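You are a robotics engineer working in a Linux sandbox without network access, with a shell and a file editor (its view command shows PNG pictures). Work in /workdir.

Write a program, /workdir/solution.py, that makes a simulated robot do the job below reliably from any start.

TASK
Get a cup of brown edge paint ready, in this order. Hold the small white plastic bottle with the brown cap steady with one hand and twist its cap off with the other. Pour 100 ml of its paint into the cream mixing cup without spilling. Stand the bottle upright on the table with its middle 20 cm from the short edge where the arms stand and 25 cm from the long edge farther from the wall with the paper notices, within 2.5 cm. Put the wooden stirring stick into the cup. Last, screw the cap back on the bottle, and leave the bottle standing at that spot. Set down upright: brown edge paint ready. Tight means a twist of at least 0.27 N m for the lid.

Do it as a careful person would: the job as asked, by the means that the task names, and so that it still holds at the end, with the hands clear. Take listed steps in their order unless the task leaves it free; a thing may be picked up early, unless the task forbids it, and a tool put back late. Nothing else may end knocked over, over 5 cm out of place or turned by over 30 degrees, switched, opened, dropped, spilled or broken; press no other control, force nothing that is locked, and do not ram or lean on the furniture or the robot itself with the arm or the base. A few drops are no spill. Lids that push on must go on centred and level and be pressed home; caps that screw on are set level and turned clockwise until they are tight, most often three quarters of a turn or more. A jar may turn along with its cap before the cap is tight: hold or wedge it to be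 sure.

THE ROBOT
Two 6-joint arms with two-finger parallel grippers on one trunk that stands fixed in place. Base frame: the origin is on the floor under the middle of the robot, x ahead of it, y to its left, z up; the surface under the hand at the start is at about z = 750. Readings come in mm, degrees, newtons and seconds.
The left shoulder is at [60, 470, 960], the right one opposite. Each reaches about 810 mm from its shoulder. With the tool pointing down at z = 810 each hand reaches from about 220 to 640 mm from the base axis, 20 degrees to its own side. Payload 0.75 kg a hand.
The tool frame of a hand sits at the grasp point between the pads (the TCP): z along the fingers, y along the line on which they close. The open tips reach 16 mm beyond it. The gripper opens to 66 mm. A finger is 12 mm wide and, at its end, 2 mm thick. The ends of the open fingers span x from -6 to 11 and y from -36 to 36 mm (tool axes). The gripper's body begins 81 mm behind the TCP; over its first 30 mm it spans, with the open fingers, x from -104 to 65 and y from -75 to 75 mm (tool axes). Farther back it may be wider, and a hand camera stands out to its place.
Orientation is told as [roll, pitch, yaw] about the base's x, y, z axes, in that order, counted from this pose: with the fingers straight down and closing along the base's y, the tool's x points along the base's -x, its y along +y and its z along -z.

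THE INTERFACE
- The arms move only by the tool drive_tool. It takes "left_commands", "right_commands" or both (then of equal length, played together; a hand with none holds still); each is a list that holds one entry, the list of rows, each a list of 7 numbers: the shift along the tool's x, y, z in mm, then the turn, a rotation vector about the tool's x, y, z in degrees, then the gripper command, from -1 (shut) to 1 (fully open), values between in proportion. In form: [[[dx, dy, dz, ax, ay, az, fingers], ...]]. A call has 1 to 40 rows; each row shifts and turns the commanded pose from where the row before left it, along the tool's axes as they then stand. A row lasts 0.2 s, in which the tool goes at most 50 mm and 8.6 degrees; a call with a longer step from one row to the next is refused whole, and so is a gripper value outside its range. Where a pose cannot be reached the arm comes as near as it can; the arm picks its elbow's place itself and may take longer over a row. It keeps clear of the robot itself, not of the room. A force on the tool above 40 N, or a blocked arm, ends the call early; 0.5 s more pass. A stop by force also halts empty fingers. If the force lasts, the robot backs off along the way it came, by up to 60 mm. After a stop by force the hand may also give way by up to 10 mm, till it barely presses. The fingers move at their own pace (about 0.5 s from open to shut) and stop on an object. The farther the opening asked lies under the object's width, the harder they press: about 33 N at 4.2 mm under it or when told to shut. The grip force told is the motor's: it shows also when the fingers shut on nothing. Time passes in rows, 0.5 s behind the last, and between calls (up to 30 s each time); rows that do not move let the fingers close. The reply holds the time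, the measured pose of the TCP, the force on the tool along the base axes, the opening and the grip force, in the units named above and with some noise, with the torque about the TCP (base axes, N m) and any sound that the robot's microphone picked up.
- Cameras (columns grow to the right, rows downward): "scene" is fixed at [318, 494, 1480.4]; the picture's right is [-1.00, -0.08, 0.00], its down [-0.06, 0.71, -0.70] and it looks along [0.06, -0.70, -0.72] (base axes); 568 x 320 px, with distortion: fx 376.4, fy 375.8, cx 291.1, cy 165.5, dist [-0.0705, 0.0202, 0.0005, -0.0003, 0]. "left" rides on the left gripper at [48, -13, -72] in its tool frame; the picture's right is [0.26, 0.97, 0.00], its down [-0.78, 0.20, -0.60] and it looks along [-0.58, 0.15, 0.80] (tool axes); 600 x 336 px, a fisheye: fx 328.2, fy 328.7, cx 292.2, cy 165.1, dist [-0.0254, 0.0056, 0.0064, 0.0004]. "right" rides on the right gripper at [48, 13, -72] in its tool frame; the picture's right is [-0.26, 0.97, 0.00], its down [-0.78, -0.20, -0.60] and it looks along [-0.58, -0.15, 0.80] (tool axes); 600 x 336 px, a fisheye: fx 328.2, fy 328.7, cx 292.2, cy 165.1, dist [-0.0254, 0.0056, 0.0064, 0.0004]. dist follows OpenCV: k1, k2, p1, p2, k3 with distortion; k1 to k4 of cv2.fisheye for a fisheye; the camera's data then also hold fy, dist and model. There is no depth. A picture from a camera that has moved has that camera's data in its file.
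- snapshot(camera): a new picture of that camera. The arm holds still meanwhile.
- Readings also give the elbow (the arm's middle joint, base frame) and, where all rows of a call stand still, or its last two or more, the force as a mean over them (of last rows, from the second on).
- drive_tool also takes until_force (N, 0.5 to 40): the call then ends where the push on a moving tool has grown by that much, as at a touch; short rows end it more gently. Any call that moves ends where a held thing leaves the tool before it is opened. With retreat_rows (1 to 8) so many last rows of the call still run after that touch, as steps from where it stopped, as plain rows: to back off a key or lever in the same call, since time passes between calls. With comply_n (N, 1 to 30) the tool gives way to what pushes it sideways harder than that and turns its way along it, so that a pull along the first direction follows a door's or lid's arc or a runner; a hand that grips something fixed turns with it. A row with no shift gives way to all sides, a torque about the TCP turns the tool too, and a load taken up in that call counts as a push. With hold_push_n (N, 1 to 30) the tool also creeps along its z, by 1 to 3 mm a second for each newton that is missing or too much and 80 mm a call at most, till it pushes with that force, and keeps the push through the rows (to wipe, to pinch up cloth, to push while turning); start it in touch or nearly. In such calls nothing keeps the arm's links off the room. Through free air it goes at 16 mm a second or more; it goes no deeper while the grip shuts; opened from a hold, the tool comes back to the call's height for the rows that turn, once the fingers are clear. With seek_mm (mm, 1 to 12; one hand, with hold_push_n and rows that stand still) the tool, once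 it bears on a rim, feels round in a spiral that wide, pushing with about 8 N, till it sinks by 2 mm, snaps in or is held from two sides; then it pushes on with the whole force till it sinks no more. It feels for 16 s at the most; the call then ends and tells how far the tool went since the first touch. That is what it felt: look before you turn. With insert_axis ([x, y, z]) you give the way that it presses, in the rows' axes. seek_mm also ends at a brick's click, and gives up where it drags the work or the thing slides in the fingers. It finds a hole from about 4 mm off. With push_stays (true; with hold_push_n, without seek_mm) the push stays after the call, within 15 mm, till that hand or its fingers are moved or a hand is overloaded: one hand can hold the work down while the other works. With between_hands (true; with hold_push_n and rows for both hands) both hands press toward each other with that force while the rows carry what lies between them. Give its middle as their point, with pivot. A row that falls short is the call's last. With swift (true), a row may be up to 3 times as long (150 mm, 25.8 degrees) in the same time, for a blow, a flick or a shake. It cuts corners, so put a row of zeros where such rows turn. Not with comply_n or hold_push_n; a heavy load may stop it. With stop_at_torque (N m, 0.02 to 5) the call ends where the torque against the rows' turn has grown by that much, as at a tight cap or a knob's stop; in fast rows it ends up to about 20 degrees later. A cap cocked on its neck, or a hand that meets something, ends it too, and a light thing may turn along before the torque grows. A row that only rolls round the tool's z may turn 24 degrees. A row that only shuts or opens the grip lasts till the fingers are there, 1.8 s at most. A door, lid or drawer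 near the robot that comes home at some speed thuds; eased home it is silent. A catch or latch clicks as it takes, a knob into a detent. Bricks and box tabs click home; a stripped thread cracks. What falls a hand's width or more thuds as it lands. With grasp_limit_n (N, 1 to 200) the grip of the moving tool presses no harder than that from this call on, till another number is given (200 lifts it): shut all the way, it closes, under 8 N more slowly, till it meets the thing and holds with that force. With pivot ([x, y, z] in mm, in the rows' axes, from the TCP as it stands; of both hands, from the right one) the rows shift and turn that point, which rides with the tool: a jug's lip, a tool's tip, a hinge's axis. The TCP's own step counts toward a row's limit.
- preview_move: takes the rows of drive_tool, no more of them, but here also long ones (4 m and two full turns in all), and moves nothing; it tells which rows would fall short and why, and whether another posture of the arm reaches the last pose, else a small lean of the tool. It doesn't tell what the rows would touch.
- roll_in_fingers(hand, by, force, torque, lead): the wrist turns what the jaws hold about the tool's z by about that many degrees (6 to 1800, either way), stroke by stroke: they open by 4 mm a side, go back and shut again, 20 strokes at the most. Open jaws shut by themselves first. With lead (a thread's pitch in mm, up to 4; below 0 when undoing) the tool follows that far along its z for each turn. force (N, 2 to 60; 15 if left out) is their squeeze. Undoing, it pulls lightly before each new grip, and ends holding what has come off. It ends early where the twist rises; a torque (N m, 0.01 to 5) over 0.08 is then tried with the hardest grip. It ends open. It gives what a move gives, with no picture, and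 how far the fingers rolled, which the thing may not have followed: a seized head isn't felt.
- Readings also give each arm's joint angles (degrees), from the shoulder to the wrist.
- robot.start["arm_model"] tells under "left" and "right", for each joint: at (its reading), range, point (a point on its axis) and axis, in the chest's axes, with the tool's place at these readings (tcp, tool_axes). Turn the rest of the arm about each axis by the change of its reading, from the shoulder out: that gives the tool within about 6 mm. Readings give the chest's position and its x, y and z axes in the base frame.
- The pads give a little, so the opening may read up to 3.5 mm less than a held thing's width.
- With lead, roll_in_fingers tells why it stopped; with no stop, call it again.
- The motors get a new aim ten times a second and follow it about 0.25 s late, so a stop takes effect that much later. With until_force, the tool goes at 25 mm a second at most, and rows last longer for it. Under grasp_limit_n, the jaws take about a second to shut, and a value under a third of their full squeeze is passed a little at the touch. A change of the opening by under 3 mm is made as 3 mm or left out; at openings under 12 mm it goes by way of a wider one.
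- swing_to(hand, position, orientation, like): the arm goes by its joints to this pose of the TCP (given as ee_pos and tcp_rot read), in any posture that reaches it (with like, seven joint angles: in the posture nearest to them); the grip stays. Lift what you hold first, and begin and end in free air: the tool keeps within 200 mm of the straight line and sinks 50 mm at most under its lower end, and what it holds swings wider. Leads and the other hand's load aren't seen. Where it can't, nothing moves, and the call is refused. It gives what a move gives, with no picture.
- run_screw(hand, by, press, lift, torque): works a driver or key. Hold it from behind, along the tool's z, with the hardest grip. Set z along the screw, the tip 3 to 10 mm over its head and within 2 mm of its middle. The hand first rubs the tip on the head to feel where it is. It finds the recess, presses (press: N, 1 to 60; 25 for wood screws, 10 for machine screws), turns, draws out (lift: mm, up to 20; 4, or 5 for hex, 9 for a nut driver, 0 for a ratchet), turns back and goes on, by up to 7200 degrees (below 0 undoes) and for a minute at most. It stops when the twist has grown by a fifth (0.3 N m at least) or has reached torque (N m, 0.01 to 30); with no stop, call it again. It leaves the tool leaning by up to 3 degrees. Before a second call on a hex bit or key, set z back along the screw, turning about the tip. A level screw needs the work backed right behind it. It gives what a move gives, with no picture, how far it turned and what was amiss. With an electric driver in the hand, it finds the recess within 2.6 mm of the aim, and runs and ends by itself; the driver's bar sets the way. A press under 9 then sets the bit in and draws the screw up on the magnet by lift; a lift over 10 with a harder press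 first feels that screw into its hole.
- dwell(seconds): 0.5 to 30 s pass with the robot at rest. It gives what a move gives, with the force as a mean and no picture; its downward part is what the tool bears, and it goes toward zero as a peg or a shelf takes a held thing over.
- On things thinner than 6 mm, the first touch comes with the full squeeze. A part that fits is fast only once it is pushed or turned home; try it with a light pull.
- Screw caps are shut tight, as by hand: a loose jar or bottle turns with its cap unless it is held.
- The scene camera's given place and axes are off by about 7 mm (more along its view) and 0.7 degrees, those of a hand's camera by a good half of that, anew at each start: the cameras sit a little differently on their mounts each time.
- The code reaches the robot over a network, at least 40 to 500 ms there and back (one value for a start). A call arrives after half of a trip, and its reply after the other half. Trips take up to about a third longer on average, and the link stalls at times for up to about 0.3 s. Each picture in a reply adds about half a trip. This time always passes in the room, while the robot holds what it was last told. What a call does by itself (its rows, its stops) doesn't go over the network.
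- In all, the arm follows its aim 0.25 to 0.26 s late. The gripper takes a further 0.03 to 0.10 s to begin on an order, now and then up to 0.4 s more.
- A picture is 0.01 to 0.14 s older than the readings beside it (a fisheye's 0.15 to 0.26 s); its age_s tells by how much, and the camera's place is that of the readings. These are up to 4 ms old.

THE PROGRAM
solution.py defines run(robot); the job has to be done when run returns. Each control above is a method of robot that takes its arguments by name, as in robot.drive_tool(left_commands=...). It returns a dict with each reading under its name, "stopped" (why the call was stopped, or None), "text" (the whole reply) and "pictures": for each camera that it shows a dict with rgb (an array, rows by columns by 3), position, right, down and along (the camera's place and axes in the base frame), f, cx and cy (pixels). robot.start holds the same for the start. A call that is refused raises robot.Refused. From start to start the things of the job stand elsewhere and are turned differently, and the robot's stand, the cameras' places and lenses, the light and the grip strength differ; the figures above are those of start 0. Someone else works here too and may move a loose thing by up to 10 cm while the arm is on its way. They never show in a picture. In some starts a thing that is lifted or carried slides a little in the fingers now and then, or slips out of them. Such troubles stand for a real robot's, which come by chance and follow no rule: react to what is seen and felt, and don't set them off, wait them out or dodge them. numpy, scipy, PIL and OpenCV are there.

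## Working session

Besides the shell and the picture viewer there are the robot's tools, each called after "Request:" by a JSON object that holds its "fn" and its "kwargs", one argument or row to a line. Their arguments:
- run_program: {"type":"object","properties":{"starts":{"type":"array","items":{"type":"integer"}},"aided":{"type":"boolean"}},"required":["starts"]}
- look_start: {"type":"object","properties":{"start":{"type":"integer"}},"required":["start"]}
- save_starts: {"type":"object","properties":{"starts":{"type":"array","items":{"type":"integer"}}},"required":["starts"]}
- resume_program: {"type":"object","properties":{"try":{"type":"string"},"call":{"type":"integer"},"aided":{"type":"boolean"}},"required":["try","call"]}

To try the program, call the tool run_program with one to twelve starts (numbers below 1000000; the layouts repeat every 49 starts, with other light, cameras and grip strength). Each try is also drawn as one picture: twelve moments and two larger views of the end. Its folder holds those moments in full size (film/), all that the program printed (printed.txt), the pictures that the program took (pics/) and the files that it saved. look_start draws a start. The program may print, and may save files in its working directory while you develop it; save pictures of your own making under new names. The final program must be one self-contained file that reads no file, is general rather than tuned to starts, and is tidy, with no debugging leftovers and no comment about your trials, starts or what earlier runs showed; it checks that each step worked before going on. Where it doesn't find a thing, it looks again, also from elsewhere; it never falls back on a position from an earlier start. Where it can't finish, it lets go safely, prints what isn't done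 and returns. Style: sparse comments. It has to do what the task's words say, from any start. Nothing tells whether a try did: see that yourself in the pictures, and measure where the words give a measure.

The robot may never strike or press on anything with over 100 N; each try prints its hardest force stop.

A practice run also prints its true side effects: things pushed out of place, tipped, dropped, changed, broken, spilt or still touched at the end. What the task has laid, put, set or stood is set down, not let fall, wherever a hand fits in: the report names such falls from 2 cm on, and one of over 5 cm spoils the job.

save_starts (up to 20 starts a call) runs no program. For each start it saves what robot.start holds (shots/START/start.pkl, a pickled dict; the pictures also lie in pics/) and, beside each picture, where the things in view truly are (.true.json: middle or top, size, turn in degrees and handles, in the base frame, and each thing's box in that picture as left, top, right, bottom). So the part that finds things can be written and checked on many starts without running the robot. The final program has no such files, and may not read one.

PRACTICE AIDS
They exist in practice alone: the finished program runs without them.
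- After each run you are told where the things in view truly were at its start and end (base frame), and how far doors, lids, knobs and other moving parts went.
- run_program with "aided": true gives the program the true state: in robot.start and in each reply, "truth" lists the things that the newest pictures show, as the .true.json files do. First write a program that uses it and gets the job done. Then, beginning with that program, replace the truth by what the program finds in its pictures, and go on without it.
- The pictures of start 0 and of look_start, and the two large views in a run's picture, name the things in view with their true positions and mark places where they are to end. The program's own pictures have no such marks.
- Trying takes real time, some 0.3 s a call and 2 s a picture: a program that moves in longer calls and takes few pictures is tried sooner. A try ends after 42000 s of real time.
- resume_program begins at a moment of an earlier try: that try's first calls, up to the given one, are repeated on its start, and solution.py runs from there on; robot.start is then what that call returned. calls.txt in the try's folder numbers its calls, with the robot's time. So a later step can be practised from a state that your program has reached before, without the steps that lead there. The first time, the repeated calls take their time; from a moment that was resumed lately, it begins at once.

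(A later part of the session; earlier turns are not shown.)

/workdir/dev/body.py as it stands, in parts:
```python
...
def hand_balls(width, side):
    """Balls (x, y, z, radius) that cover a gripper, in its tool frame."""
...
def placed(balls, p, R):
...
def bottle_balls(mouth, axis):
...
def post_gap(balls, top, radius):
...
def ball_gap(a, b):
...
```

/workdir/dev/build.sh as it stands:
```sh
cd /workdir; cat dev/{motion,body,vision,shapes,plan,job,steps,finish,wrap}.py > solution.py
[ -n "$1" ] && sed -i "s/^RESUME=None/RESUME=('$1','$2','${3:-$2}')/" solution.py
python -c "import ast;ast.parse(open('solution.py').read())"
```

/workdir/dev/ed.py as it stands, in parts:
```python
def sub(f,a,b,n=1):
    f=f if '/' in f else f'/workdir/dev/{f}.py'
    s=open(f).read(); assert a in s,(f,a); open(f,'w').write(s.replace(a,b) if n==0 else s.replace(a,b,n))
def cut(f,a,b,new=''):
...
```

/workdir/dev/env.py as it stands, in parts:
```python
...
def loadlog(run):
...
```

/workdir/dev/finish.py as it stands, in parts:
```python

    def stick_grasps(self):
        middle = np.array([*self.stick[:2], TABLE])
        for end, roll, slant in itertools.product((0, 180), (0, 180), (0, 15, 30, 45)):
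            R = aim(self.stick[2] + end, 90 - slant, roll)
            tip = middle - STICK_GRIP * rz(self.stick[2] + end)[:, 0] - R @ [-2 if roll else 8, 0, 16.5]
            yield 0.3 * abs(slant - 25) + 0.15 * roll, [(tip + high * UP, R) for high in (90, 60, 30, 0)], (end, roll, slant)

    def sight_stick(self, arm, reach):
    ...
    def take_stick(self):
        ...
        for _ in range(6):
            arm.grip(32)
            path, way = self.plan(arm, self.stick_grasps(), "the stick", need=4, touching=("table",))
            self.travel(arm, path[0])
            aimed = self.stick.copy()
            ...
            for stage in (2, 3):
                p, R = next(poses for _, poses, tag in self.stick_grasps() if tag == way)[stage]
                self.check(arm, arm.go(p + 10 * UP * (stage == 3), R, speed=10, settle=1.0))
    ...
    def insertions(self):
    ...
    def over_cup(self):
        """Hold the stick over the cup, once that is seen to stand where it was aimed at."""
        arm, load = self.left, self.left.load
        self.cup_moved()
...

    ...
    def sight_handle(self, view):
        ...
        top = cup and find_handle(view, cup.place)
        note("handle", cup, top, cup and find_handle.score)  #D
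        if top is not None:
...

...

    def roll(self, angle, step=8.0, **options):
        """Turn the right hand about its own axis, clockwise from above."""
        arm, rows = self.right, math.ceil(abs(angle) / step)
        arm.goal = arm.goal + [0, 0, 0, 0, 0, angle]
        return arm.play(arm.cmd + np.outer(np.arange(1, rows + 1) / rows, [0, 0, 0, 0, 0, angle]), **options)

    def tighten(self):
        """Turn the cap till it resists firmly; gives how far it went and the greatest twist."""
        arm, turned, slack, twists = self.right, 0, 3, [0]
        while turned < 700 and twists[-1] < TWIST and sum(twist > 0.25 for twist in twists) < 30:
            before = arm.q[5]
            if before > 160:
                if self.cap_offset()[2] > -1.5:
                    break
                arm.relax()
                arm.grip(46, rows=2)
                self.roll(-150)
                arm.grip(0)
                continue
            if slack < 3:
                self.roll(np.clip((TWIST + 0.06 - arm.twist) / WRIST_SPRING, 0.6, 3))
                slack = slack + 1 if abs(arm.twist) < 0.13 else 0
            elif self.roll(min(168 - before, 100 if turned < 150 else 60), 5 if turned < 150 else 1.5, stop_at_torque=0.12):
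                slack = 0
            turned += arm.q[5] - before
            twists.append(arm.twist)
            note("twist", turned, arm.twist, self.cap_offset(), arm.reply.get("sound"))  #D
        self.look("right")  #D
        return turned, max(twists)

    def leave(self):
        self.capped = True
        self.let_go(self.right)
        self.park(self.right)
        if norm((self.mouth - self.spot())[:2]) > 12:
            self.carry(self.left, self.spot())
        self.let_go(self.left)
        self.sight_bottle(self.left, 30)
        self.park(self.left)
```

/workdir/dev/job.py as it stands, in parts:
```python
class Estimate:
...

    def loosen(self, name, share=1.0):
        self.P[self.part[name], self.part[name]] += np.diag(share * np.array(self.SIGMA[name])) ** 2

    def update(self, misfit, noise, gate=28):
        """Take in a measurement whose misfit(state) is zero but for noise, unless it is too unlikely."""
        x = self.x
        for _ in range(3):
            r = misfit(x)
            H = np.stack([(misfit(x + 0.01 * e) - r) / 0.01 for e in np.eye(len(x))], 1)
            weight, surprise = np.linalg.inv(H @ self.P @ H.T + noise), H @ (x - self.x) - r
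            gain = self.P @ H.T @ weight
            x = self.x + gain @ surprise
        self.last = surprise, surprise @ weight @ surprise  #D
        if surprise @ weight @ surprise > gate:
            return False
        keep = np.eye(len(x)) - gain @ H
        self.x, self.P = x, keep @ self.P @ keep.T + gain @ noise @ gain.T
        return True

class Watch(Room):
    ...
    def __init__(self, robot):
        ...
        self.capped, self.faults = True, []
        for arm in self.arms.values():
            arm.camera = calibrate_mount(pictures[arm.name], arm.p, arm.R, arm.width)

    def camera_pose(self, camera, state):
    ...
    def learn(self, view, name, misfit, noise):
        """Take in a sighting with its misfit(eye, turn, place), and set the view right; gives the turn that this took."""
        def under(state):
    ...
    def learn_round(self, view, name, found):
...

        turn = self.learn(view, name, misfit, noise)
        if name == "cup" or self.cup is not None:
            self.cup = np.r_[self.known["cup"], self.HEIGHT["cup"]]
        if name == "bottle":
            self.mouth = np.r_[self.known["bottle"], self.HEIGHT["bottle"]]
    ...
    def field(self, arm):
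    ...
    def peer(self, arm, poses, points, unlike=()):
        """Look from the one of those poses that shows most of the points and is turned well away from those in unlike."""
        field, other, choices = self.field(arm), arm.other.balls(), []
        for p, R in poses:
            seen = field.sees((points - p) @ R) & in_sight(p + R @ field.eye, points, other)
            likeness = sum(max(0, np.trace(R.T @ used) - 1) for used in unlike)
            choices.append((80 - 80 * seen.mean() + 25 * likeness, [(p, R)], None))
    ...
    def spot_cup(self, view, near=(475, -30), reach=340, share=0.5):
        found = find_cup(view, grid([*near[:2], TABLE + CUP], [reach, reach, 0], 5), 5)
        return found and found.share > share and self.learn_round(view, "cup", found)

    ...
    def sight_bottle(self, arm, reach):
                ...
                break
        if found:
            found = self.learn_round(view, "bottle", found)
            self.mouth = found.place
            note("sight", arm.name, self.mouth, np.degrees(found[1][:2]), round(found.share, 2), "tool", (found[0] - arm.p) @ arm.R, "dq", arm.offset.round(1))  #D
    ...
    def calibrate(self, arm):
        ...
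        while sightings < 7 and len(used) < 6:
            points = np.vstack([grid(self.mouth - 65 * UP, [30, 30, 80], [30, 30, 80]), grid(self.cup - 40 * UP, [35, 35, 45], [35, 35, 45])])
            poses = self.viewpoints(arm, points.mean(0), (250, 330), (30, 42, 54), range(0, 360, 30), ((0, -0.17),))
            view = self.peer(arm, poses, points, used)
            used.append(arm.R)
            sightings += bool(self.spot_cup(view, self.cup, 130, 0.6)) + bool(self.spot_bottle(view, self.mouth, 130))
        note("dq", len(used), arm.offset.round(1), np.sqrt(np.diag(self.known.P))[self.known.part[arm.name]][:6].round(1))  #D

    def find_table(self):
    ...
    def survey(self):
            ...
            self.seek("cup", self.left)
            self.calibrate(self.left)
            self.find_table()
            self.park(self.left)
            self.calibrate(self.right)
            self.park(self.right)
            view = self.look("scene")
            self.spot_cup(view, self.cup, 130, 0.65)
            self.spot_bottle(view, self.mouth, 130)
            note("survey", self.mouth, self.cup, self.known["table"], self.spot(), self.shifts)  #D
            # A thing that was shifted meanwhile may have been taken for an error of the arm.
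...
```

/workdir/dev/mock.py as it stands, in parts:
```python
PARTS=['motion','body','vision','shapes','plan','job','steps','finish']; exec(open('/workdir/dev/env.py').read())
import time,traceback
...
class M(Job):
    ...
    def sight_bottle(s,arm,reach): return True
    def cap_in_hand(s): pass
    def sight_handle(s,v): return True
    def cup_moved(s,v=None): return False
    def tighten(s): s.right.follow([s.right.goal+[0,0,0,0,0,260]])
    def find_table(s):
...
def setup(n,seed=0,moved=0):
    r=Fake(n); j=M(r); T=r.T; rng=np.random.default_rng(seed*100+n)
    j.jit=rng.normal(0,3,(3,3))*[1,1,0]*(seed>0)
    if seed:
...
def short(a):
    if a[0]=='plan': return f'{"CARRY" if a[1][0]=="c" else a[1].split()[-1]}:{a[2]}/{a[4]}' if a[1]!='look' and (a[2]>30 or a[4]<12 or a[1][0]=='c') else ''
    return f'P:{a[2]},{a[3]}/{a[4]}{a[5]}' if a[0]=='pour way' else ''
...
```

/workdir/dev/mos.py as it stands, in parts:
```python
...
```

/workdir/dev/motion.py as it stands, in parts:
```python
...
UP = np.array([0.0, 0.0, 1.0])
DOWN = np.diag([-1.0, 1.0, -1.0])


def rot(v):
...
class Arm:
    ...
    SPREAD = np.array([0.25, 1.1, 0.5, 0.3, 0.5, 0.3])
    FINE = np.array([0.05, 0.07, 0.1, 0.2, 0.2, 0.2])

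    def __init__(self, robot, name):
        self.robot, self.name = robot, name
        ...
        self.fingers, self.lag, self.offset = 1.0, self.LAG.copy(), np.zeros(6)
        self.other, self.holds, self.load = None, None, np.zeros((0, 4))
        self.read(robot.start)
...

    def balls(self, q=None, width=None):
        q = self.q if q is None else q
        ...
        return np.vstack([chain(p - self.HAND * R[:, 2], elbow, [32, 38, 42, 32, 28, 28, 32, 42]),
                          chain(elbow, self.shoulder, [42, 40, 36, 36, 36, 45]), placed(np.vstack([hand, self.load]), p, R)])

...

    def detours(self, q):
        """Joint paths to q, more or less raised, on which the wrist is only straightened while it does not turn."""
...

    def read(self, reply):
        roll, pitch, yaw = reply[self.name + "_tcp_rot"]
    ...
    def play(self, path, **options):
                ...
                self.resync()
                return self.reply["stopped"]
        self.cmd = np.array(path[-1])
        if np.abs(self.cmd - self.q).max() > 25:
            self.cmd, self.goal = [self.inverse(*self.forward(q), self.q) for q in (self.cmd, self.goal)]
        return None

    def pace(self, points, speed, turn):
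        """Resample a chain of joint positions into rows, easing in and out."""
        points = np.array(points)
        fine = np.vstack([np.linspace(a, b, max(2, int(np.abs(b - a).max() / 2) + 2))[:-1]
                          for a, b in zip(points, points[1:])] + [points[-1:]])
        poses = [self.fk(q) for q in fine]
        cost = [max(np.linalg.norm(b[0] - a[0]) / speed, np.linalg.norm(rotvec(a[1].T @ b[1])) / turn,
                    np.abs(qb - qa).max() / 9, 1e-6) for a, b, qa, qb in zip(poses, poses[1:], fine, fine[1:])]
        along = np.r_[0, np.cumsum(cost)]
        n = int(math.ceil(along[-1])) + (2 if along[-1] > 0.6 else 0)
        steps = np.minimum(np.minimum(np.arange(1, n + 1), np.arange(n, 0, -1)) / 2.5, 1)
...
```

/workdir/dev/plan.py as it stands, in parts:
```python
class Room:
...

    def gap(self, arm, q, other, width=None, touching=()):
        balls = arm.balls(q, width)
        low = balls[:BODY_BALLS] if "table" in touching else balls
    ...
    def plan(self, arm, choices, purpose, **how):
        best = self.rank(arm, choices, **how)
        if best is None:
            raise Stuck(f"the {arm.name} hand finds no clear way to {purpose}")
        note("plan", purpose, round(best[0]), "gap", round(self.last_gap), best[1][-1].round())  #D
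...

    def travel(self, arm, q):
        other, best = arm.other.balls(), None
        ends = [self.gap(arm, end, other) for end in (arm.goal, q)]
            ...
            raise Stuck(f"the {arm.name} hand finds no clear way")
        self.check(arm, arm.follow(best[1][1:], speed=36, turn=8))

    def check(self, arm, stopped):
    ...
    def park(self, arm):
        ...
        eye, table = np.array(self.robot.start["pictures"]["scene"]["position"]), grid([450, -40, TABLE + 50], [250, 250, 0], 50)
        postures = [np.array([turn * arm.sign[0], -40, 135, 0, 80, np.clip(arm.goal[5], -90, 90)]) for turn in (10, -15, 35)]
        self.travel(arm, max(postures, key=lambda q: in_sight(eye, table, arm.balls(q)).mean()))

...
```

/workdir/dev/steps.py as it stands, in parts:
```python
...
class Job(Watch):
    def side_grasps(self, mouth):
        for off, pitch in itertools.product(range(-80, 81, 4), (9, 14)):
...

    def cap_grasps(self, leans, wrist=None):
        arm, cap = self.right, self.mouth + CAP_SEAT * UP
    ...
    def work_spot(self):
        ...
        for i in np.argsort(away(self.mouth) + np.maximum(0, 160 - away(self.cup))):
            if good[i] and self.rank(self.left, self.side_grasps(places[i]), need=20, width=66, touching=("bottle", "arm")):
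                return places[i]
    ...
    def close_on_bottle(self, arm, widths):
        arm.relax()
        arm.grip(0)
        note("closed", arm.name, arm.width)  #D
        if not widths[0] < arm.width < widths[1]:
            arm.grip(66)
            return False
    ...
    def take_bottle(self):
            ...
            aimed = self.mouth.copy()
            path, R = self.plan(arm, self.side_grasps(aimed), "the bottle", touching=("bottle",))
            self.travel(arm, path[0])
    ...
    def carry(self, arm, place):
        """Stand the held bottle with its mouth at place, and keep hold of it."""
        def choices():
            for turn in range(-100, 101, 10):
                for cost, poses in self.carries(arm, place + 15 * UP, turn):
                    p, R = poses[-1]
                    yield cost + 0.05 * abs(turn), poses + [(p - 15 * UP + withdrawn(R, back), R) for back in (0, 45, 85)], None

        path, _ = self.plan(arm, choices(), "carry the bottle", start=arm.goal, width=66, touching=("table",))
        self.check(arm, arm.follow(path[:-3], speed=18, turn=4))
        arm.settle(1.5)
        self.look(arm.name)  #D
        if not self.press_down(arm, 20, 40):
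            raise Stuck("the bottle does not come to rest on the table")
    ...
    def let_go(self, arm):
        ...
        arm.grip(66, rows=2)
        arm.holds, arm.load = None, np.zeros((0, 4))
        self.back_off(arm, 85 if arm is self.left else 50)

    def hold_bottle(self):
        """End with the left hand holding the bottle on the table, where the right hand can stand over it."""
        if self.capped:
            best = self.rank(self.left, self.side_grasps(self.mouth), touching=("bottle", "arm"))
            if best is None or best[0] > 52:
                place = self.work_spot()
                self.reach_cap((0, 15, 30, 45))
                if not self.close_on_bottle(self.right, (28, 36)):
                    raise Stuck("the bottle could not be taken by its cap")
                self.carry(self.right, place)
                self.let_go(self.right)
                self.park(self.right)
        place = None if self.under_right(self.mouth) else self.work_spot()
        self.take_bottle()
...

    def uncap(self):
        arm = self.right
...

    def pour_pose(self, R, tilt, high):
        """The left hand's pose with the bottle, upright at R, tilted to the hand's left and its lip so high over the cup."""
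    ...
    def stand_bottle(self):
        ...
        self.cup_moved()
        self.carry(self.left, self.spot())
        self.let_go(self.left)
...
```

```bash
cd /workdir/dev; cat > /tmp/e4.py <<'E'
import sys; sys.path.insert(0,'/workdir/dev')
from ed import *
sub('motion','''                return self.reply["stopped"]
''','''                return self.reply["stopped"]
            if any("out of reach" in key for key in self.reply):
                note("FELL SHORT", self.reply["text"][-400:])  #D
                self.cmd, self.goal = self.q - self.lag.mean(0), self.q.copy()
                return self.SHORT
''')
sub('motion','''    FINE = np.array([0.05, 0.07, 0.1, 0.2, 0.2, 0.2])
''','''    FINE = np.array([0.05, 0.07, 0.1, 0.2, 0.2, 0.2])
    SHORT = "a pose was out of reach"
''')
sub('motion','''        points = np.array(points)
        fine =''','''        points = np.array(points)
        # A straight wrist is passed within one row, as no row may end there.
        for i in np.flatnonzero(points[:-1, 4] * points[1:, 4] < 0):
            a, b = points[i:i + 2]
            over = np.tile(a + (b - a) * a[4] / (a[4] - b[4]), (2, 1))
            over[:, 4] = 3.9 * np.sign([a[4], b[4]])
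            return np.vstack([self.pace([*points[:i + 1], over[0]], speed, turn), over[1], self.pace([over[1], *points[i + 1:]], speed, turn)])
        fine =''')
sub('plan','''    def travel(self, arm, q):
        other, best''','''    def way(self, arm, q):
        other, best''')
sub('plan','''        self.check(arm, arm.follow(best[1][1:], speed=36, turn=8))
''','''        return best[1][1:]

    def travel(self, arm, q):
        for _ in range(3):
            stopped = arm.follow(self.way(arm, q), speed=36, turn=8)
            if stopped != Arm.SHORT:
                break
        self.check(arm, stopped)
''')
sub('job','''    def update(self, misfit, noise, gate=28):
        """Take in a measurement whose misfit(state) is zero but for noise, unless it is too unlikely."""
        x = self.x
''','''    def update(self, misfit, noise, anew=None):
        """Take in a measurement whose misfit(state) is zero but for noise, unless it is too unlikely."""
        x, P = self.x, self.P + self.doubt(anew) if anew else self.P
''')
sub('job','''    def loosen(self, name, share=1.0):
        self.P[self.part[name], self.part[name]] += np.diag(share * np.array(self.SIGMA[name])) ** 2
''','''    def doubt(self, name):
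        return np.diag(np.concatenate([np.multiply(sigma, part == name) for part, sigma in self.SIGMA.items()]) ** 2)

    def loosen(self, name, share):
        self.P = self.P + share**2 * self.doubt(name)
''')
sub('job','H @ self.P @ H.T','H @ P @ H.T'); sub('job','gain = self.P @','gain = P @'); sub('job','keep @ self.P @','keep @ P @'); sub('job','surprise > gate','surprise > 28')
cut('job','''        """Take in a sighting with its misfit''','''        for arm in self.arms.values():
            arm.offset''','''        """Take in a sighting with its misfit(eye, turn, place) and set the view right; gives the turn that took, or None."""
        def under(state):
            eye, R = self.camera_pose(view.camera, state)
            return misfit(eye, R.T @ view.R, state[self.known.part[name]])

        taken = self.known.update(under, noise)
        note("learn", view.camera, name, taken, self.known.last[0].round(1), round(self.known.last[1], 1))  #D
        if not taken:
            if not self.known.update(under, noise, anew=name):
                return None
            self.shifts += 1
''')
sub('job','''        turn = self.learn(view, name, misfit, noise)
''','''        turn = self.learn(view, name, misfit, noise)
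        if turn is None:
            return None
''')
sub('job','''        found = find_cup(view, grid([*near[:2], TABLE + CUP], [reach, reach, 0], 5), 5)
        return found''','''        places = grid([*near[:2], TABLE + CUP], [reach, reach, 0], 5)
        if "bottle" not in (self.left.holds, self.right.holds):
            view.hide_balls(bottle_balls(self.mouth, UP))
            places = places[np.linalg.norm((places - self.mouth)[:, :2], axis=1) > 58]
        found = find_cup(view, places, 5)
        return found''')
sub('job','sightings += bool(self.spot_cup(view, self.cup, 130, 0.6)) + bool(self.spot_bottle(view, self.mouth, 130))','sightings += bool(self.spot_bottle(view, self.mouth, 130)) + bool(self.spot_cup(view, self.cup, 130, 0.65))')
sub('job','''            self.spot_cup(view, self.cup, 130, 0.65)
            self.spot_bottle(view, self.mouth, 130)
''','''            self.spot_bottle(view, self.mouth, 130)
            self.spot_cup(view, self.cup, 130, 0.65)
''')
sub('job','''        field, other, choices = self.field(arm), arm.other.balls(), []
''','''        field, other, choices = self.field(arm), arm.other.balls(), []
        if self.mouth is not None:
            other = np.vstack([other, bottle_balls(self.mouth, UP)])
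''')
sub('job','''            points = np.vstack([grid(self.mouth - 65 * UP, [30, 30, 80], [30, 30, 80]), grid(self.cup - 40 * UP, [35, 35, 45], [35, 35, 45])])
''','''            points = np.vstack([grid(self.mouth - 60 * UP, [32, 32, 80], [32, 32, 80]), grid(self.cup - 40 * UP, [35, 35, 45], [35, 35, 45])])
''')
sub('job','''        if found:
            found = self.learn_round(view, "bottle", found)
            self.mouth''','''        found = found and self.learn_round(view, "bottle", found)
        if found:
            self.mouth''')
cut('steps','    def uncap(self):','    def pour_pose','''    def roll(self, angle, step=8.0, **options):
        """Turn the right hand about its own axis, clockwise from above."""
        arm, rows = self.right, math.ceil(abs(angle) / step)
        arm.goal = arm.goal + [0, 0, 0, 0, 0, angle]
        return arm.play(arm.cmd + np.outer(np.arange(1, rows + 1) / rows, [0, 0, 0, 0, 0, angle]), **options)

    def shift_grip(self, angle):
        arm = self.right
        arm.relax()
        arm.grip(50, rows=2)
        self.check(arm, self.roll(angle))
        arm.grip(0)

    def pull_cap(self):
        """Lift the cap, unless the bottle follows it."""
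        arm, p, level = self.right, self.right.p, self.left.p[2]
        for lift in (10, 18, 26):
            stopped = arm.go(p + lift * UP, speed=4, free=False)
            note("pulled", arm.p - p, self.left.p[2] - level)  #D
            if stopped or self.left.p[2] > level + 2.5:
                break
            if arm.p[2] > p[2] + 11:
                return True
        arm.go(p, speed=4, free=False)
        return False

    def uncap(self):
        arm = self.right
        self.reach_cap((0,), 160)
        arm.grip(0)
        cap = (self.mouth + CAP_SEAT * UP - arm.p) @ arm.R
        for _ in range(4):
            note("cap width", arm.width)  #D
            if not 28 < arm.width < 36:
                raise Stuck("the cap is not between the fingers")
            stopped = self.roll(-166 - arm.goal[5])
            arm.relax()
            if not stopped and self.pull_cap():
                arm.holds, arm.load, self.capped = "cap", np.array([[*cap, 19]]), False
                self.back_off(arm, 40)
                if not self.sight_bottle(arm, 10) or arm.width < 28:
                    raise Stuck("the bottle does not look open")
                return
            self.shift_grip(160 - arm.goal[5])
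        raise Stuck("the cap does not come off")

''')
cut('finish','    def roll(self','    def tighten')
sub('finish','''                arm.relax()
                arm.grip(46, rows=2)
                self.roll(-150)
                arm.grip(0)
''','''                self.shift_grip(-150)
''')
sub('finish','note("handle", cup, top,','note("handle", cup and cup.place, top,')
E
python /tmp/e4.py; bash build.sh; cat > /tmp/a.py <<'E'
import sys; sys.argv=['x']; __name__='m'
exec(open('/workdir/dev/mock.py').read())
for n in (21,24):
    j=setup(n,1)
    for step in STEPS[:5]: getattr(j,step)()
    j.spot_stick(); a=j.left; a.width=32; print(n,j.stick,j.mouth,j.cup)
    for c,poses,tag in j.stick_grasps():
        ps=list(a.traces(poses,None))
        print(tag,[(round(a.strain(p)),round(min(j.gap(a,q,a.other.balls(),touching=('table',)) for q in p)),round(min(j.gap(a,q,a.other.balls(),touching=('table','bottle')) for q in p))) for p in ps])
E
python /tmp/a.py
```

```text
21 [ 371.9   -68.77 -165.  ] [ 400. -140.  898.] [564.77 -43.59 840.  ]
(0, 0, 0) []
(0, 0, 15) []
(0, 0, 30) []
(0, 0, 45) []
(0, 180, 0) []
(0, 180, 15) []
(0, 180, 30) []
(0, 180, 45) []
(180, 0, 0) []
(180, 0, 15) []
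(180, 0, 30) []
(180, 0, 45) []
(180, 180, 0) []
(180, 180, 15) []
(180, 180, 30) []
(180, 180, 45) []
24 [343.92 -79.75  45.  ] [ 450. -140.  898.] [514.44  63.43 840.  ]
(0, 0, 0) []
(0, 0, 15) []
(0, 0, 30) []
(0, 0, 45) []
(0, 180, 0) []
(0, 180, 15) []
(0, 180, 30) []
(0, 180, 45) []
(180, 0, 0) []
(180, 0, 15) []
(180, 0, 30) []
(180, 0, 45) []
(180, 180, 0) []
(180, 180, 15) []
(180, 180, 30) []
(180, 180, 45) []
```

```bash
cd /workdir/dev; cat > /tmp/a.py <<'E'
import sys; sys.argv=['x']; __name__='m'
exec(open('/workdir/dev/mock.py').read())
for n in range(49):
    j=setup(n,0); j.known['table'][:]=j.t0; j.spot_stick(); j.cup=j.c0; j.mouth=j.spot(); a=j.left
    sd=np.linalg.norm((stick_outline(j.stick)[0]-j.mouth)[:,:2],axis=1).min()
    out=[]
    for pitch in(9,14,20):
        best=(-99,)
        for off in range(-80,81,2):
            R=aim(bearing(j.mouth-a.shoulder)+off,pitch)
            for p in a.traces([(j.mouth-GRASP*UP+withdrawn(R,b),R) for b in(85,48,20,-2)],None):
                g=min(j.gap(a,q,a.other.balls(),touching=('bottle','arm')) for q in p)
                if min(g,25)-a.strain(p)/5>best[0]: best=(min(g,25)-a.strain(p)/5,off,round(g),round(a.strain(p)),round(p[-1][2]))
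        out.append(best[1:])
    if min(o[1] for o in out[:2])<20 or sd<45: print(n,j.mouth[:2].round(),j.cup[:2],'stick dist',round(sd),out)
j=setup(31,1)
try: j.survey()
except Stuck as e: traceback.print_exc(); print(j.left.goal,NOTES[-3:])
E
python /tmp/a.py 2>&1 | cut -c1-250
```

```text
4 [400. -40.] [402.  68.] stick dist 163 [(40, 7, 0, 83), (54, 20, 1, 69), (64, 26, 9, 56)]
12 [400. -90.] [398.   4.] stick dist 136 [(50, 1, 16, 56), (54, 4, 18, 51), (56, 5, 17, 47)]
15 [400. -90.] [384.  34.] stick dist 208 [(42, 7, 7, 67), (50, 21, 12, 57), (54, 26, 13, 51)]
19 [400. -40.] [381.  75.] stick dist 122 [(44, 5, 0, 79), (56, 20, 3, 67), (62, 25, 6, 59)]
25 [ 400. -140.] [409.  17.] stick dist 70 [(26, 18, 8, 65), (32, 28, 9, 60), (30, 26, 4, 61)]
33 [ 450. -140.] [449. -18.] stick dist 86 [(24, -12, 16, 56), (28, -4, 16, 52), (30, 2, 16, 48)]
```

```bash
cd /workdir/dev; cat > /tmp/a.py <<'E'
PARTS=['motion','body','vision','shapes']; exec(open('/workdir/dev/env.py').read())
log=loadlog('023_start7')
for i in (89,90,91):
    n,k,o=log[i]
    if n!='snapshot': print(i,n,o['right_ee_pos'],o['right_joint angles'],o['right_ft_force'],o['right_grip_width'],o['right_gripper_force'],o['left_ee_pos'],o['left_grip_width'],o.get('sound'))
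    else: print([(t['name'],t['centre'],t['yaw'],t['tilt']) for t in o['truth'] if t['name'] in('lid','brown paint bottle')])
print([l for l in log[91][2]['text'].split('\n') if not l.startswith(('left_','right_'))])
E
python /tmp/a.py; ls ../runs/023_start7/film; cat > /tmp/b.py <<'E'
import sys; sys.argv=['x']; __name__='m'
exec(open('/workdir/dev/mock.py').read())
for n in (12,33):
  j=setup(n,0); j.known['table'][:]=j.t0; j.cup=j.c0; a=j.left
  for G in(60,72,84):
    for pitch in(9,14,20):
      out=[]
      for sh in(0,13):
        best=(-99,)
        for az in range(0,360,30) if sh else [0]:
          j.mouth=j.spot()+sh*rz(az)[:,0]
          for off in range(10,81,2):
            R=aim(bearing(j.mouth-a.shoulder)+off,pitch)
            for p in a.traces([(j.mouth-G*UP+withdrawn(R,b),R) for b in(85,48,20,-2)],None):
                g=min(j.gap(a,q,a.other.balls(),touching=('bottle','arm')) for q in p)
                if min(g,25)-a.strain(p)/5>best[0]:
                    k=min((post_gap(b[None],j.cup,35),i) for q in p for i,b in enumerate(a.balls(q)))[1]
                    right=np.vstack([placed(hand_balls(32,-1),j.mouth+2*UP,aim(h,90)) for h in range(0,360,10)])
                    best=(min(g,25)-a.strain(p)/5,az,off,round(g),round(a.strain(p)),k,round(ball_gap(a.balls(p[-1],51),right)))
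        out.append(best[1:])
      print(n,G,pitch,out)
E
python /tmp/b.py
```

```text
[('brown paint bottle', [300.0, -144.0, 824.0], 167.0, 0), ('lid', [300.0, -144.0, 897.0], 132.0, 0)]
90 drive_tool [302.8, -145.8, 904.5] [53.5, 15.7, 0.0, 99.6, -0.8, 66.0, 158.3] [6.3, 9.7, 3.0] 31.8 32.7 [295.9, -149.2, 822.1] 51.1 None
91 drive_tool [296.1, -140.6, 906.5] [54.5, 15.5, 0.0, 99.5, -0.3, 66.2, 54.3] [2.9, 3.6, 2.1] 0.0 25.5 [309.6, -144.8, 823.2] 49.4 None
['clock: 161.9', "right joints allow a turn about the tool's z of: [120.0, -230.0]", 'chest position: [0.1, -0.1, 959.9]', 'chest axes: [[1.0, 0.0, 0.0], [0.0, 1.0, 0.0], [0.0, 0.0, 1.0]]', 'stopped in row 15 (right hand): the held thing left the tool; the commanded pose is now the measured one']
00_0s.png
01_1s.png
02_26s.png
03_44s.png
04_56s.png
05_63s.png
06_77s.png
07_94s.png
08_112s.png
09_130s.png
10_153s.png
11_162s.png
12 60 9 [(0, 52, 4, 15, 28, 3), (240, 50, 13, 15, 29, 3)]
12 60 14 [(0, 56, 7, 18, 28, -9), (240, 54, 18, 18, 28, -9)]
12 60 20 [(0, 58, 8, 18, 28, -21), (240, 56, 19, 18, 28, -21)]
12 72 9 [(0, 50, 1, 16, 33, 9), (270, 44, 5, 13, 33, 9)]
12 72 14 [(0, 54, 4, 18, 32, -2), (240, 52, 14, 18, 33, -2)]
12 72 20 [(0, 56, 5, 17, 32, -15), (240, 54, 16, 17, 32, -14)]
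12 84 9 [(0, 46, -4, 14, 33, 14), (240, 34, -3, 5, 33, 14)]
12 84 14 [(0, 52, 1, 18, 33, 2), (240, 48, 8, 15, 33, 2)]
12 84 20 [(0, 54, 1, 17, 33, -12), (210, 54, 12, 16, 33, -12)]
33 60 9 [(0, 28, -1, 17, 18, 3), (180, 32, 14, 18, 18, 3)]
33 60 14 [(0, 32, 8, 18, 18, -9), (180, 34, 17, 17, 29, -9)]
33 60 20 [(0, 34, 12, 19, 30, -21), (210, 34, 22, 18, 29, -21)]
33 72 9 [(0, 24, -12, 16, 18, 9), (180, 28, 5, 17, 18, 9)]
33 72 14 [(0, 28, -4, 16, 18, -2), (180, 32, 12, 17, 18, -2)]
33 72 20 [(0, 30, 2, 16, 18, -15), (180, 34, 16, 17, 18, -14)]
33 84 9 [(0, 20, -19, 17, 18, 14), (180, 24, -2, 17, 18, 14)]
33 84 14 [(0, 26, -9, 18, 18, 2), (180, 28, 4, 17, 18, 2)]
33 84 20 [(0, 28, -6, 17, 18, -12), (180, 32, 10, 18, 18, -12)]
```

```bash
cd /workdir; python -c "
import cv2
a=cv2.imread('runs/023_start7/film.png'); print(a.shape)
h=a.shape[0]; cv2.imwrite('view/a.png',a[int(h*0.58):])"
```

```text
(1000, 1280, 3)
```

View /workdir/view/a.png

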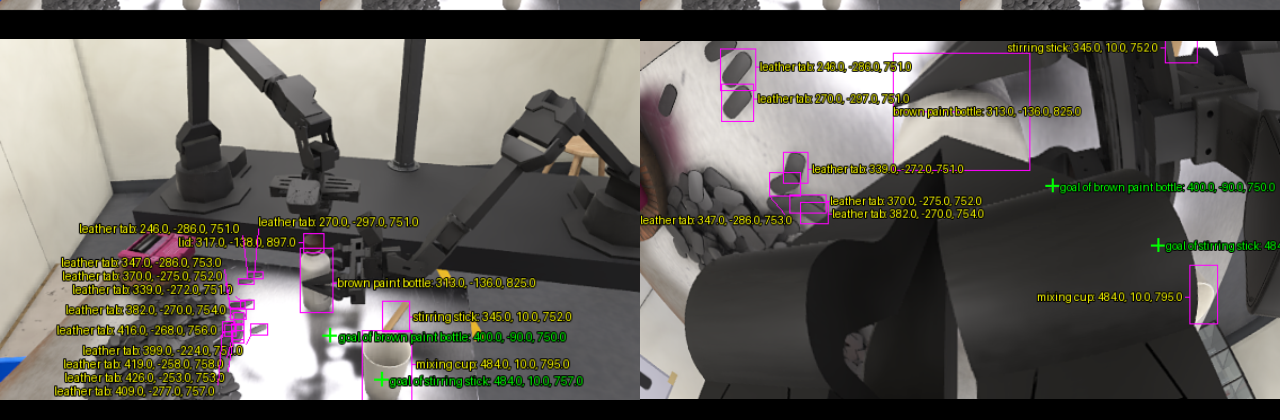

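```bash
cd /workdir/dev; cat > /tmp/e5.py <<'E'
import sys; sys.path.insert(0,'/workdir/dev')
from ed import *
sub('plan','''    def way(self, arm, q):
        other, best = arm.other.balls(), None
        ends = [self.gap(arm, end, other) for end in (arm.goal, q)]
        for length, path in sorted(((np.abs(np.diff(path, axis=0)) @ [1, 1, 1, 0.3, 0.3, 0.3]).sum(), np.array(path).tolist())
                                   for path in arm.detours(q)):''','''    def way(self, arm, q, paths):
        """The best of these joint paths to q, if one is clear."""
        other, best = arm.other.balls(), None
        ends = [self.gap(arm, end, other) for end in (arm.goal, q)]
        for length, path in sorted(((np.abs(np.diff(path, axis=0)) @ [1, 1, 1, 0.3, 0.3, 0.3]).sum(), np.array(path).tolist()) for path in paths):''')
cut('plan','''        if best is None:
            raise Stuck(f"the {arm.name} hand finds no clear way")''','''            if stopped != Arm.SHORT''','''        return best and best[1]

    def travel(self, arm, q):
        for _ in range(3):
            home = arm.folded(-15)
            roundabout = (a + b[1:] for a, b in itertools.product(list(arm.detours(arm.goal, home))[::4], list(arm.detours(home, q))[::3]))
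            path = self.way(arm, q, arm.detours(arm.goal, q)) or self.way(arm, q, roundabout)
            if not path:
                raise Stuck(f"the {arm.name} hand finds no clear way")
            stopped = arm.follow(path[1:], speed=36, turn=8)
''')
sub('plan','''        postures = [np.array([turn * arm.sign[0], -40, 135, 0, 80, np.clip(arm.goal[5], -90, 90)]) for turn in (10, -15, 35)]
        self.travel(arm, max(postures, key''','''        self.travel(arm, max(map(arm.folded, (10, -15, 35)), key''')
cut('motion','    def detours(self, q):','    def read(','''    def folded(self, inward):
        return np.array([inward * self.sign[0], -40, 135, 0, 80, np.clip(self.goal[5], -90, 90)])

    def detours(self, start, q):
        """Joint paths to q, more or less raised, on which the wrist is only straightened while it does not turn."""
        if start[4] * q[4] > 200 or np.abs(q - start)[[3, 5]].max() < 25:
            yield [start, q]
        for raised in itertools.product((0, 12, 25, 40), repeat=2):
            ends = np.array([start, q]) - np.outer(raised, [0, 1, 0, 0, 0, 0])
            side, spare = np.sign(ends[:, 4]), np.maximum(np.abs(ends[:, 4]) - 20, 0)
            ends[:, 1], ends[:, 4] = np.maximum(ends[:, 1], -70), side * (20 + spare)
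            if side[0] == side[1]:
                yield [start, *ends, q]
            for share in (spare[0] / max(spare.sum(), 1), 0, 1) if side[0] != side[1] else ():
                middle = np.tile(ends[0] + share * (ends[1] - ends[0]), (2, 1))
                middle[:, 4] = 20 * side
                yield [start, ends[0], *middle, ends[1], q]

''')
sub('job','''            self.calibrate(self.left)
''','''            self.park(self.right)
            self.calibrate(self.left)
''')
cut('steps','    def side_grasps(self','    def cap_grasps','''    def side_grasps(self, mouth, pitches={9: 9, 14: 14}):
        for off, pitch in itertools.product(range(-80, 81, 3), pitches):
            R = aim(bearing(mouth - self.left.shoulder) + off, pitch)
            yield 0.1 * abs(off) + pitches[pitch], [(mouth - GRASP * UP + withdrawn(R, back), R) for back in (85, 48, 20, -5)], R

    def grasp_cost(self, mouth, **pitches):
        best = self.rank(self.left, self.side_grasps(mouth, **pitches), need=6, width=66, touching=("bottle", "arm"))
        return best[0] if best else 200

    def pitches(self):
        """The left hand's pitch on the bottle is kept till it stands at its spot, so it has to suit that, too."""
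        return {pitch: self.grasp_cost(self.stand(), pitches={pitch: pitch}) for pitch in (9, 14)}

    def stand(self):
        """The spot, or a place just beside it where the cup leaves too little room for the hand."""
        spot = self.spot()
        if self.grasp_cost(spot) < 45:
            return spot
        places = [spot, *[spot + off * rz(azimuth)[:, 0] for off in (6, 12) for azimuth in range(0, 360, 30)]]
        return min(places, key=lambda place: min(self.grasp_cost(place), 200) + 0.8 * norm(place - spot))

''')
sub('steps','''            if good[i] and self.rank(self.left, self.side_grasps(places[i]), need=20, width=66, touching=("bottle", "arm")):''','''            if good[i] and self.grasp_cost(places[i]) < 42:''')
sub('steps','''            best = self.rank(self.left, self.side_grasps(self.mouth), touching=("bottle", "arm"))
            if best is None or best[0] > 52:
''','''            if self.grasp_cost(self.mouth) > 52:
''')
sub('steps','''path, R = self.plan(arm, self.side_grasps(aimed), "the bottle", touching=("bottle",))''','''path, R = self.plan(arm, self.side_grasps(aimed, self.pitches()), "the bottle", need=4, touching=("bottle",))''')
sub('steps','"carry the bottle", start=arm.goal, width=66,','"carry the bottle", need=4, start=arm.goal, width=66,')
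sub('steps','for turn in range(-100, 101, 10):\n                for cost','for turn in range(-100, 101, 4):\n                for cost')
sub('steps','self.carry(self.left, self.spot())','self.carry(self.left, self.stand())')

sub('finish','''    def stick_grasps(self):
        middle = np.array([*self.stick[:2], TABLE])
        for end, roll, slant in itertools.product((0, 180), (0, 180), (0, 15, 30, 45)):
            R = aim(self.stick[2] + end, 90 - slant, roll)
            tip = middle - STICK_GRIP * rz(self.stick[2] + end)[:, 0] - R @ [-2 if roll else 8, 0, 16.5]
            yield 0.3 * abs(slant - 25) + 0.15 * roll, [(tip + high * UP, R) for high in (90, 60, 30, 0)], (end, roll, slant)
''','''    def stick_grasps(self, stick):
        for end, roll, slant in itertools.product((0, 180), (0, 180), (0, 15, 30, 45)):
            R = aim(stick[2] + end, 90 - slant, roll)
            tip = np.r_[stick[:2], TABLE] - STICK_GRIP * rz(stick[2] + end)[:, 0] - R @ [-2 if roll else 8, 0, 16.5]
            yield 0.3 * abs(slant - 25) + 0.15 * roll, [(tip + high * UP, R) for high in (90, 60, 30, 0, -6)], (end, roll, slant)

    def stick_grasp(self, stick):
        return self.rank(self.left, self.stick_grasps(stick), need=6, width=32, touching=("table",))

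    def rakes(self):
        """Ways to draw the stick sideways with both fingertips, to where it can be taken."""
        for side, length in itertools.product((90, -90), (40, 60, 80, 110)):
            out = rz(self.stick[2] + side)[:, 0]
            after = np.r_[(self.stick - length * out)[:2], self.stick[2]]
            points, grasp = stick_outline(after)[0], self.stick_grasp(after)
            free = min(np.linalg.norm((points - thing)[:, :2], axis=1).min() for thing in (self.cup, self.mouth)) > 42
            for lean, roll in itertools.product((5, 12, 20, 28, 36), (0, 180)) if grasp and free and self.on_table(points, 10, 600).all() else ():
                R = aim(self.stick[2] + side, 90 - lean, roll)
                tip = np.r_[self.stick[:2], TABLE] - R @ [-2 if roll else 8, 0, 16.5]
                places = [(20, 70), (20, 10), (20, -4), (8 - length, -4), (14 - length, 20), (14 - length, 70)]
                yield grasp[0] + 0.2 * length + 0.3 * lean, [(tip + far * out + high * UP, R) for far, high in places], out * (length + 12)

    def rake(self):
        arm = self.left
        arm.grip(60)
        path, draw = self.plan(arm, self.rakes(), "the stick", need=5, touching=("table",))
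        self.travel(arm, path[0])
        self.check(arm, arm.go(*arm.fk(path[1]), speed=10, settle=1.0))
        if self.press_down(arm, 13, 28):
            self.check(arm, arm.go(arm.p - draw - 1.5 * UP, speed=4, free=False))
            note("raked", arm.p, arm.force)  #D
            arm.relax()
        self.check(arm, arm.follow(path[-2:], speed=10))
        self.find_again("stick", arm)
''')
sub('finish','''            arm.grip(32)
            path, way = self.plan(arm, self.stick_grasps(), "the stick", need=4, touching=("table",))
''','''            grasp = self.stick_grasp(self.stick)
            if not grasp:
                self.rake()
                continue
            note("plan", "the stick", round(grasp[0]), "gap", round(self.last_gap), grasp[2])  #D
            _, path, way = grasp
            arm.grip(32)
''')
sub('finish','in self.stick_grasps() if','in self.stick_grasps(self.stick) if')
cut('finish','    def leave(self):',None,'''    def leave(self):
        left, right = self.left, self.right
        self.capped = True
        self.let_go(right)
        self.park(right)
        if norm((self.mouth - self.stand())[:2]) > 9:
            self.carry(left, self.stand())
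        self.let_go(left)
        for _ in range(3):
            seen = self.sight_bottle(left, 36)
            self.park(left)
            if not seen:
                self.seek("bottle", left)
            note("off spot", self.mouth - self.spot())  #D
            if norm((self.mouth - self.spot())[:2]) < 12:
                return
            self.carry_by_cap(self.spot())
        raise Stuck("the bottle does not stay at its spot")
''')
sub('steps','''                place = self.work_spot()
                self.reach_cap((0, 15, 30, 45))
                if not self.close_on_bottle(self.right, (28, 36)):
                    raise Stuck("the bottle could not be taken by its cap")
                self.carry(self.right, place)
                self.let_go(self.right)
                self.park(self.right)
''','''                self.carry_by_cap(self.work_spot())
''')
sub('steps','''    def hold_bottle(self):''','''    def carry_by_cap(self, place):
        arm = self.right
        self.reach_cap((0, 15, 30, 45))
        if not self.close_on_bottle(arm, (28, 36)):
            raise Stuck("the bottle could not be taken by its cap")
        self.carry(arm, place)
        self.let_go(arm)
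        self.sight_bottle(arm, 36)
        self.park(arm)

    def hold_bottle(self):''')
sub('steps','''        if self.capped:
            if self.grasp_cost(self.mouth) > 52:
                self.carry_by_cap''','''        if self.capped and self.grasp_cost(self.mouth) > 52:
            self.carry_by_cap''')
sub('mock',"    def cap_in_hand(s): pass\n","""    def cap_in_hand(s): pass
    def rake(s):
        path,draw=s.plan(s.left,s.rakes(),'the RAKE',need=5,touching=('table',)); s.travel(s.left,path[0]); s.left.follow(path); s.jit[2]-=draw*(1-12/norm(draw)); s.find_again('stick',s.left)
""")
sub('mock',"j.jit=rng.normal(0,3,(3,3))*[1,1,0]*(seed>0)","j.jit=rng.normal(0,3,(3,3))*[1,1,0]*(seed>0)+0.")
sub('mock',"(a[2]>30 or","(a[2]>60 or 'RAKE' in a[1] or")
E
python /tmp/e5.py; bash build.sh; export OMP_NUM_THREADS=1; python mock.py "range(25)" 1 > /tmp/mock1.txt 2>&1 & python mock.py "range(25,49)" 1 > /tmp/mock2.txt 2>&1; wait; cat /tmp/mock1.txt /tmp/mock2.txt | grep -i "fail\|rake\|error\|line\|^12\|^33\|^19\|^44"
```

```text
12 FAIL stand_bottle: the left hand finds no clear way to carry the bottle [ 367. -164.] [399.   1.] [400. -90.] 9 | CARRY:6/40 bottle:98/29 P:24,20/40(345, 210, 10)
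19  12 | CARRY:6/40 bottle:80/40 P:46,47/40(300, 400, 12) CARRY:45/5 bottle:75/18
21  7 | CARRY:6/40 P:26,25/40(300, 210, 16) CARRY:25/40 RAKE:53/24
24  7 | CARRY:6/40 P:30,24/40(300, 210, 16) CARRY:32/40 RAKE:32/40
33 FAIL stand_bottle: the left hand finds no clear way to carry the bottle [ 311. -217.] [445. -14.] [ 450. -140.] 7 | CARRY:6/40 bottle:93/40 P:25,11/40(315, 210, 8)
44  8 | P:35,23/40(285, 210, 20) CARRY:25/40 RAKE:52/18
```

```bash
cd /workdir/dev; cat > /tmp/e6.py <<'E'
import sys; sys.path.insert(0,'/workdir/dev')
from ed import *
sub('motion','def balls(self, q=None, width=None):','def balls(self, q=None, width=None, load=None):')
sub('motion','placed(np.vstack([hand, self.load]), p, R)','placed(np.vstack([hand, self.load if load is None else load]), p, R)')
sub('motion','self.other, self.holds, self.load = None, None, np.zeros((0, 4))','self.other, self.holds, self.load = None, None, NOTHING')
sub('motion','DOWN = np.diag([-1.0, 1.0, -1.0])\n','DOWN = np.diag([-1.0, 1.0, -1.0])\nNOTHING = np.zeros((0, 4))\n')
sub('plan','''width=None, touching=()):
        balls = arm.balls(q, width)''','''width=None, load=None, touching=()):
        balls = arm.balls(q, width, load)''')
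sub('steps','None, np.zeros((0, 4))','None, NOTHING'); sub('finish','None, np.zeros((0, 4))','None, NOTHING')
cut('steps','''        def choices():
            for turn''','''        arm.settle(1.5)''','''        def choices():
            for turn in range(-100, 101, 4):
                R = rz(turn) @ self.upright(arm)
                poses = [(place - R @ arm.mouth + withdrawn(R, back), R) for back in (-4, 45, 85)]
                away = self.rank(arm, [(0, poses, None)], need=4, width=66, load=NOTHING, touching=("arm",))
                for cost, poses in self.carries(arm, place + 15 * UP, turn) if away else ():
                    yield cost + 0.05 * abs(turn) + away[0], poses, None

        path, _ = self.plan(arm, choices(), "carry the bottle", need=5, start=arm.goal, touching=("table",))
        self.check(arm, arm.follow(path, speed=18, turn=4))
''')
cut('finish','''        arm, load = self.left, self.left.load''','''            self.travel(arm, path[0])
            moved''','''        arm = self.left
        self.cup_moved()
        for _ in range(4):
            path, way = self.plan(arm, self.insertions(), "the cup", need=5, load=arm.load[-3:])
''')
sub('steps','''touching=("arm",))
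                for cost''','''touching=("arm", "bottle"))
                for cost''')
E
python /tmp/e6.py; bash build.sh; export OMP_NUM_THREADS=1; python mock.py "range(25)" 1 > /tmp/mock1.txt 2>&1 & python mock.py "range(25,49)" 1 > /tmp/mock2.txt 2>&1; wait; cat /tmp/mock1.txt /tmp/mock2.txt | grep -i "fail\|rake\|error\|line\|^12\|^33\|^19\|^44"
```

```text
12 FAIL stand_bottle: the left hand finds no clear way to carry the bottle [ 367. -164.] [399.   1.] [400. -90.] 8 | CARRY:6/40 bottle:98/29 P:24,20/40(345, 210, 10)
19  9 | CARRY:7/40 bottle:80/40 P:46,47/40(300, 400, 12) CARRY:65/11 bottle:75/18
21  5 | CARRY:6/40 P:26,25/40(300, 210, 16) CARRY:25/23 RAKE:53/24
24  5 | CARRY:6/40 P:30,24/40(300, 210, 16) CARRY:33/23 RAKE:32/40
33 FAIL stand_bottle: the left hand finds no clear way to carry the bottle [ 311. -217.] [445. -14.] [ 450. -140.] 6 | CARRY:6/40 bottle:93/40 P:25,11/40(315, 210, 8)
44  6 | P:35,23/40(285, 210, 20) CARRY:24/23 RAKE:53/18
```

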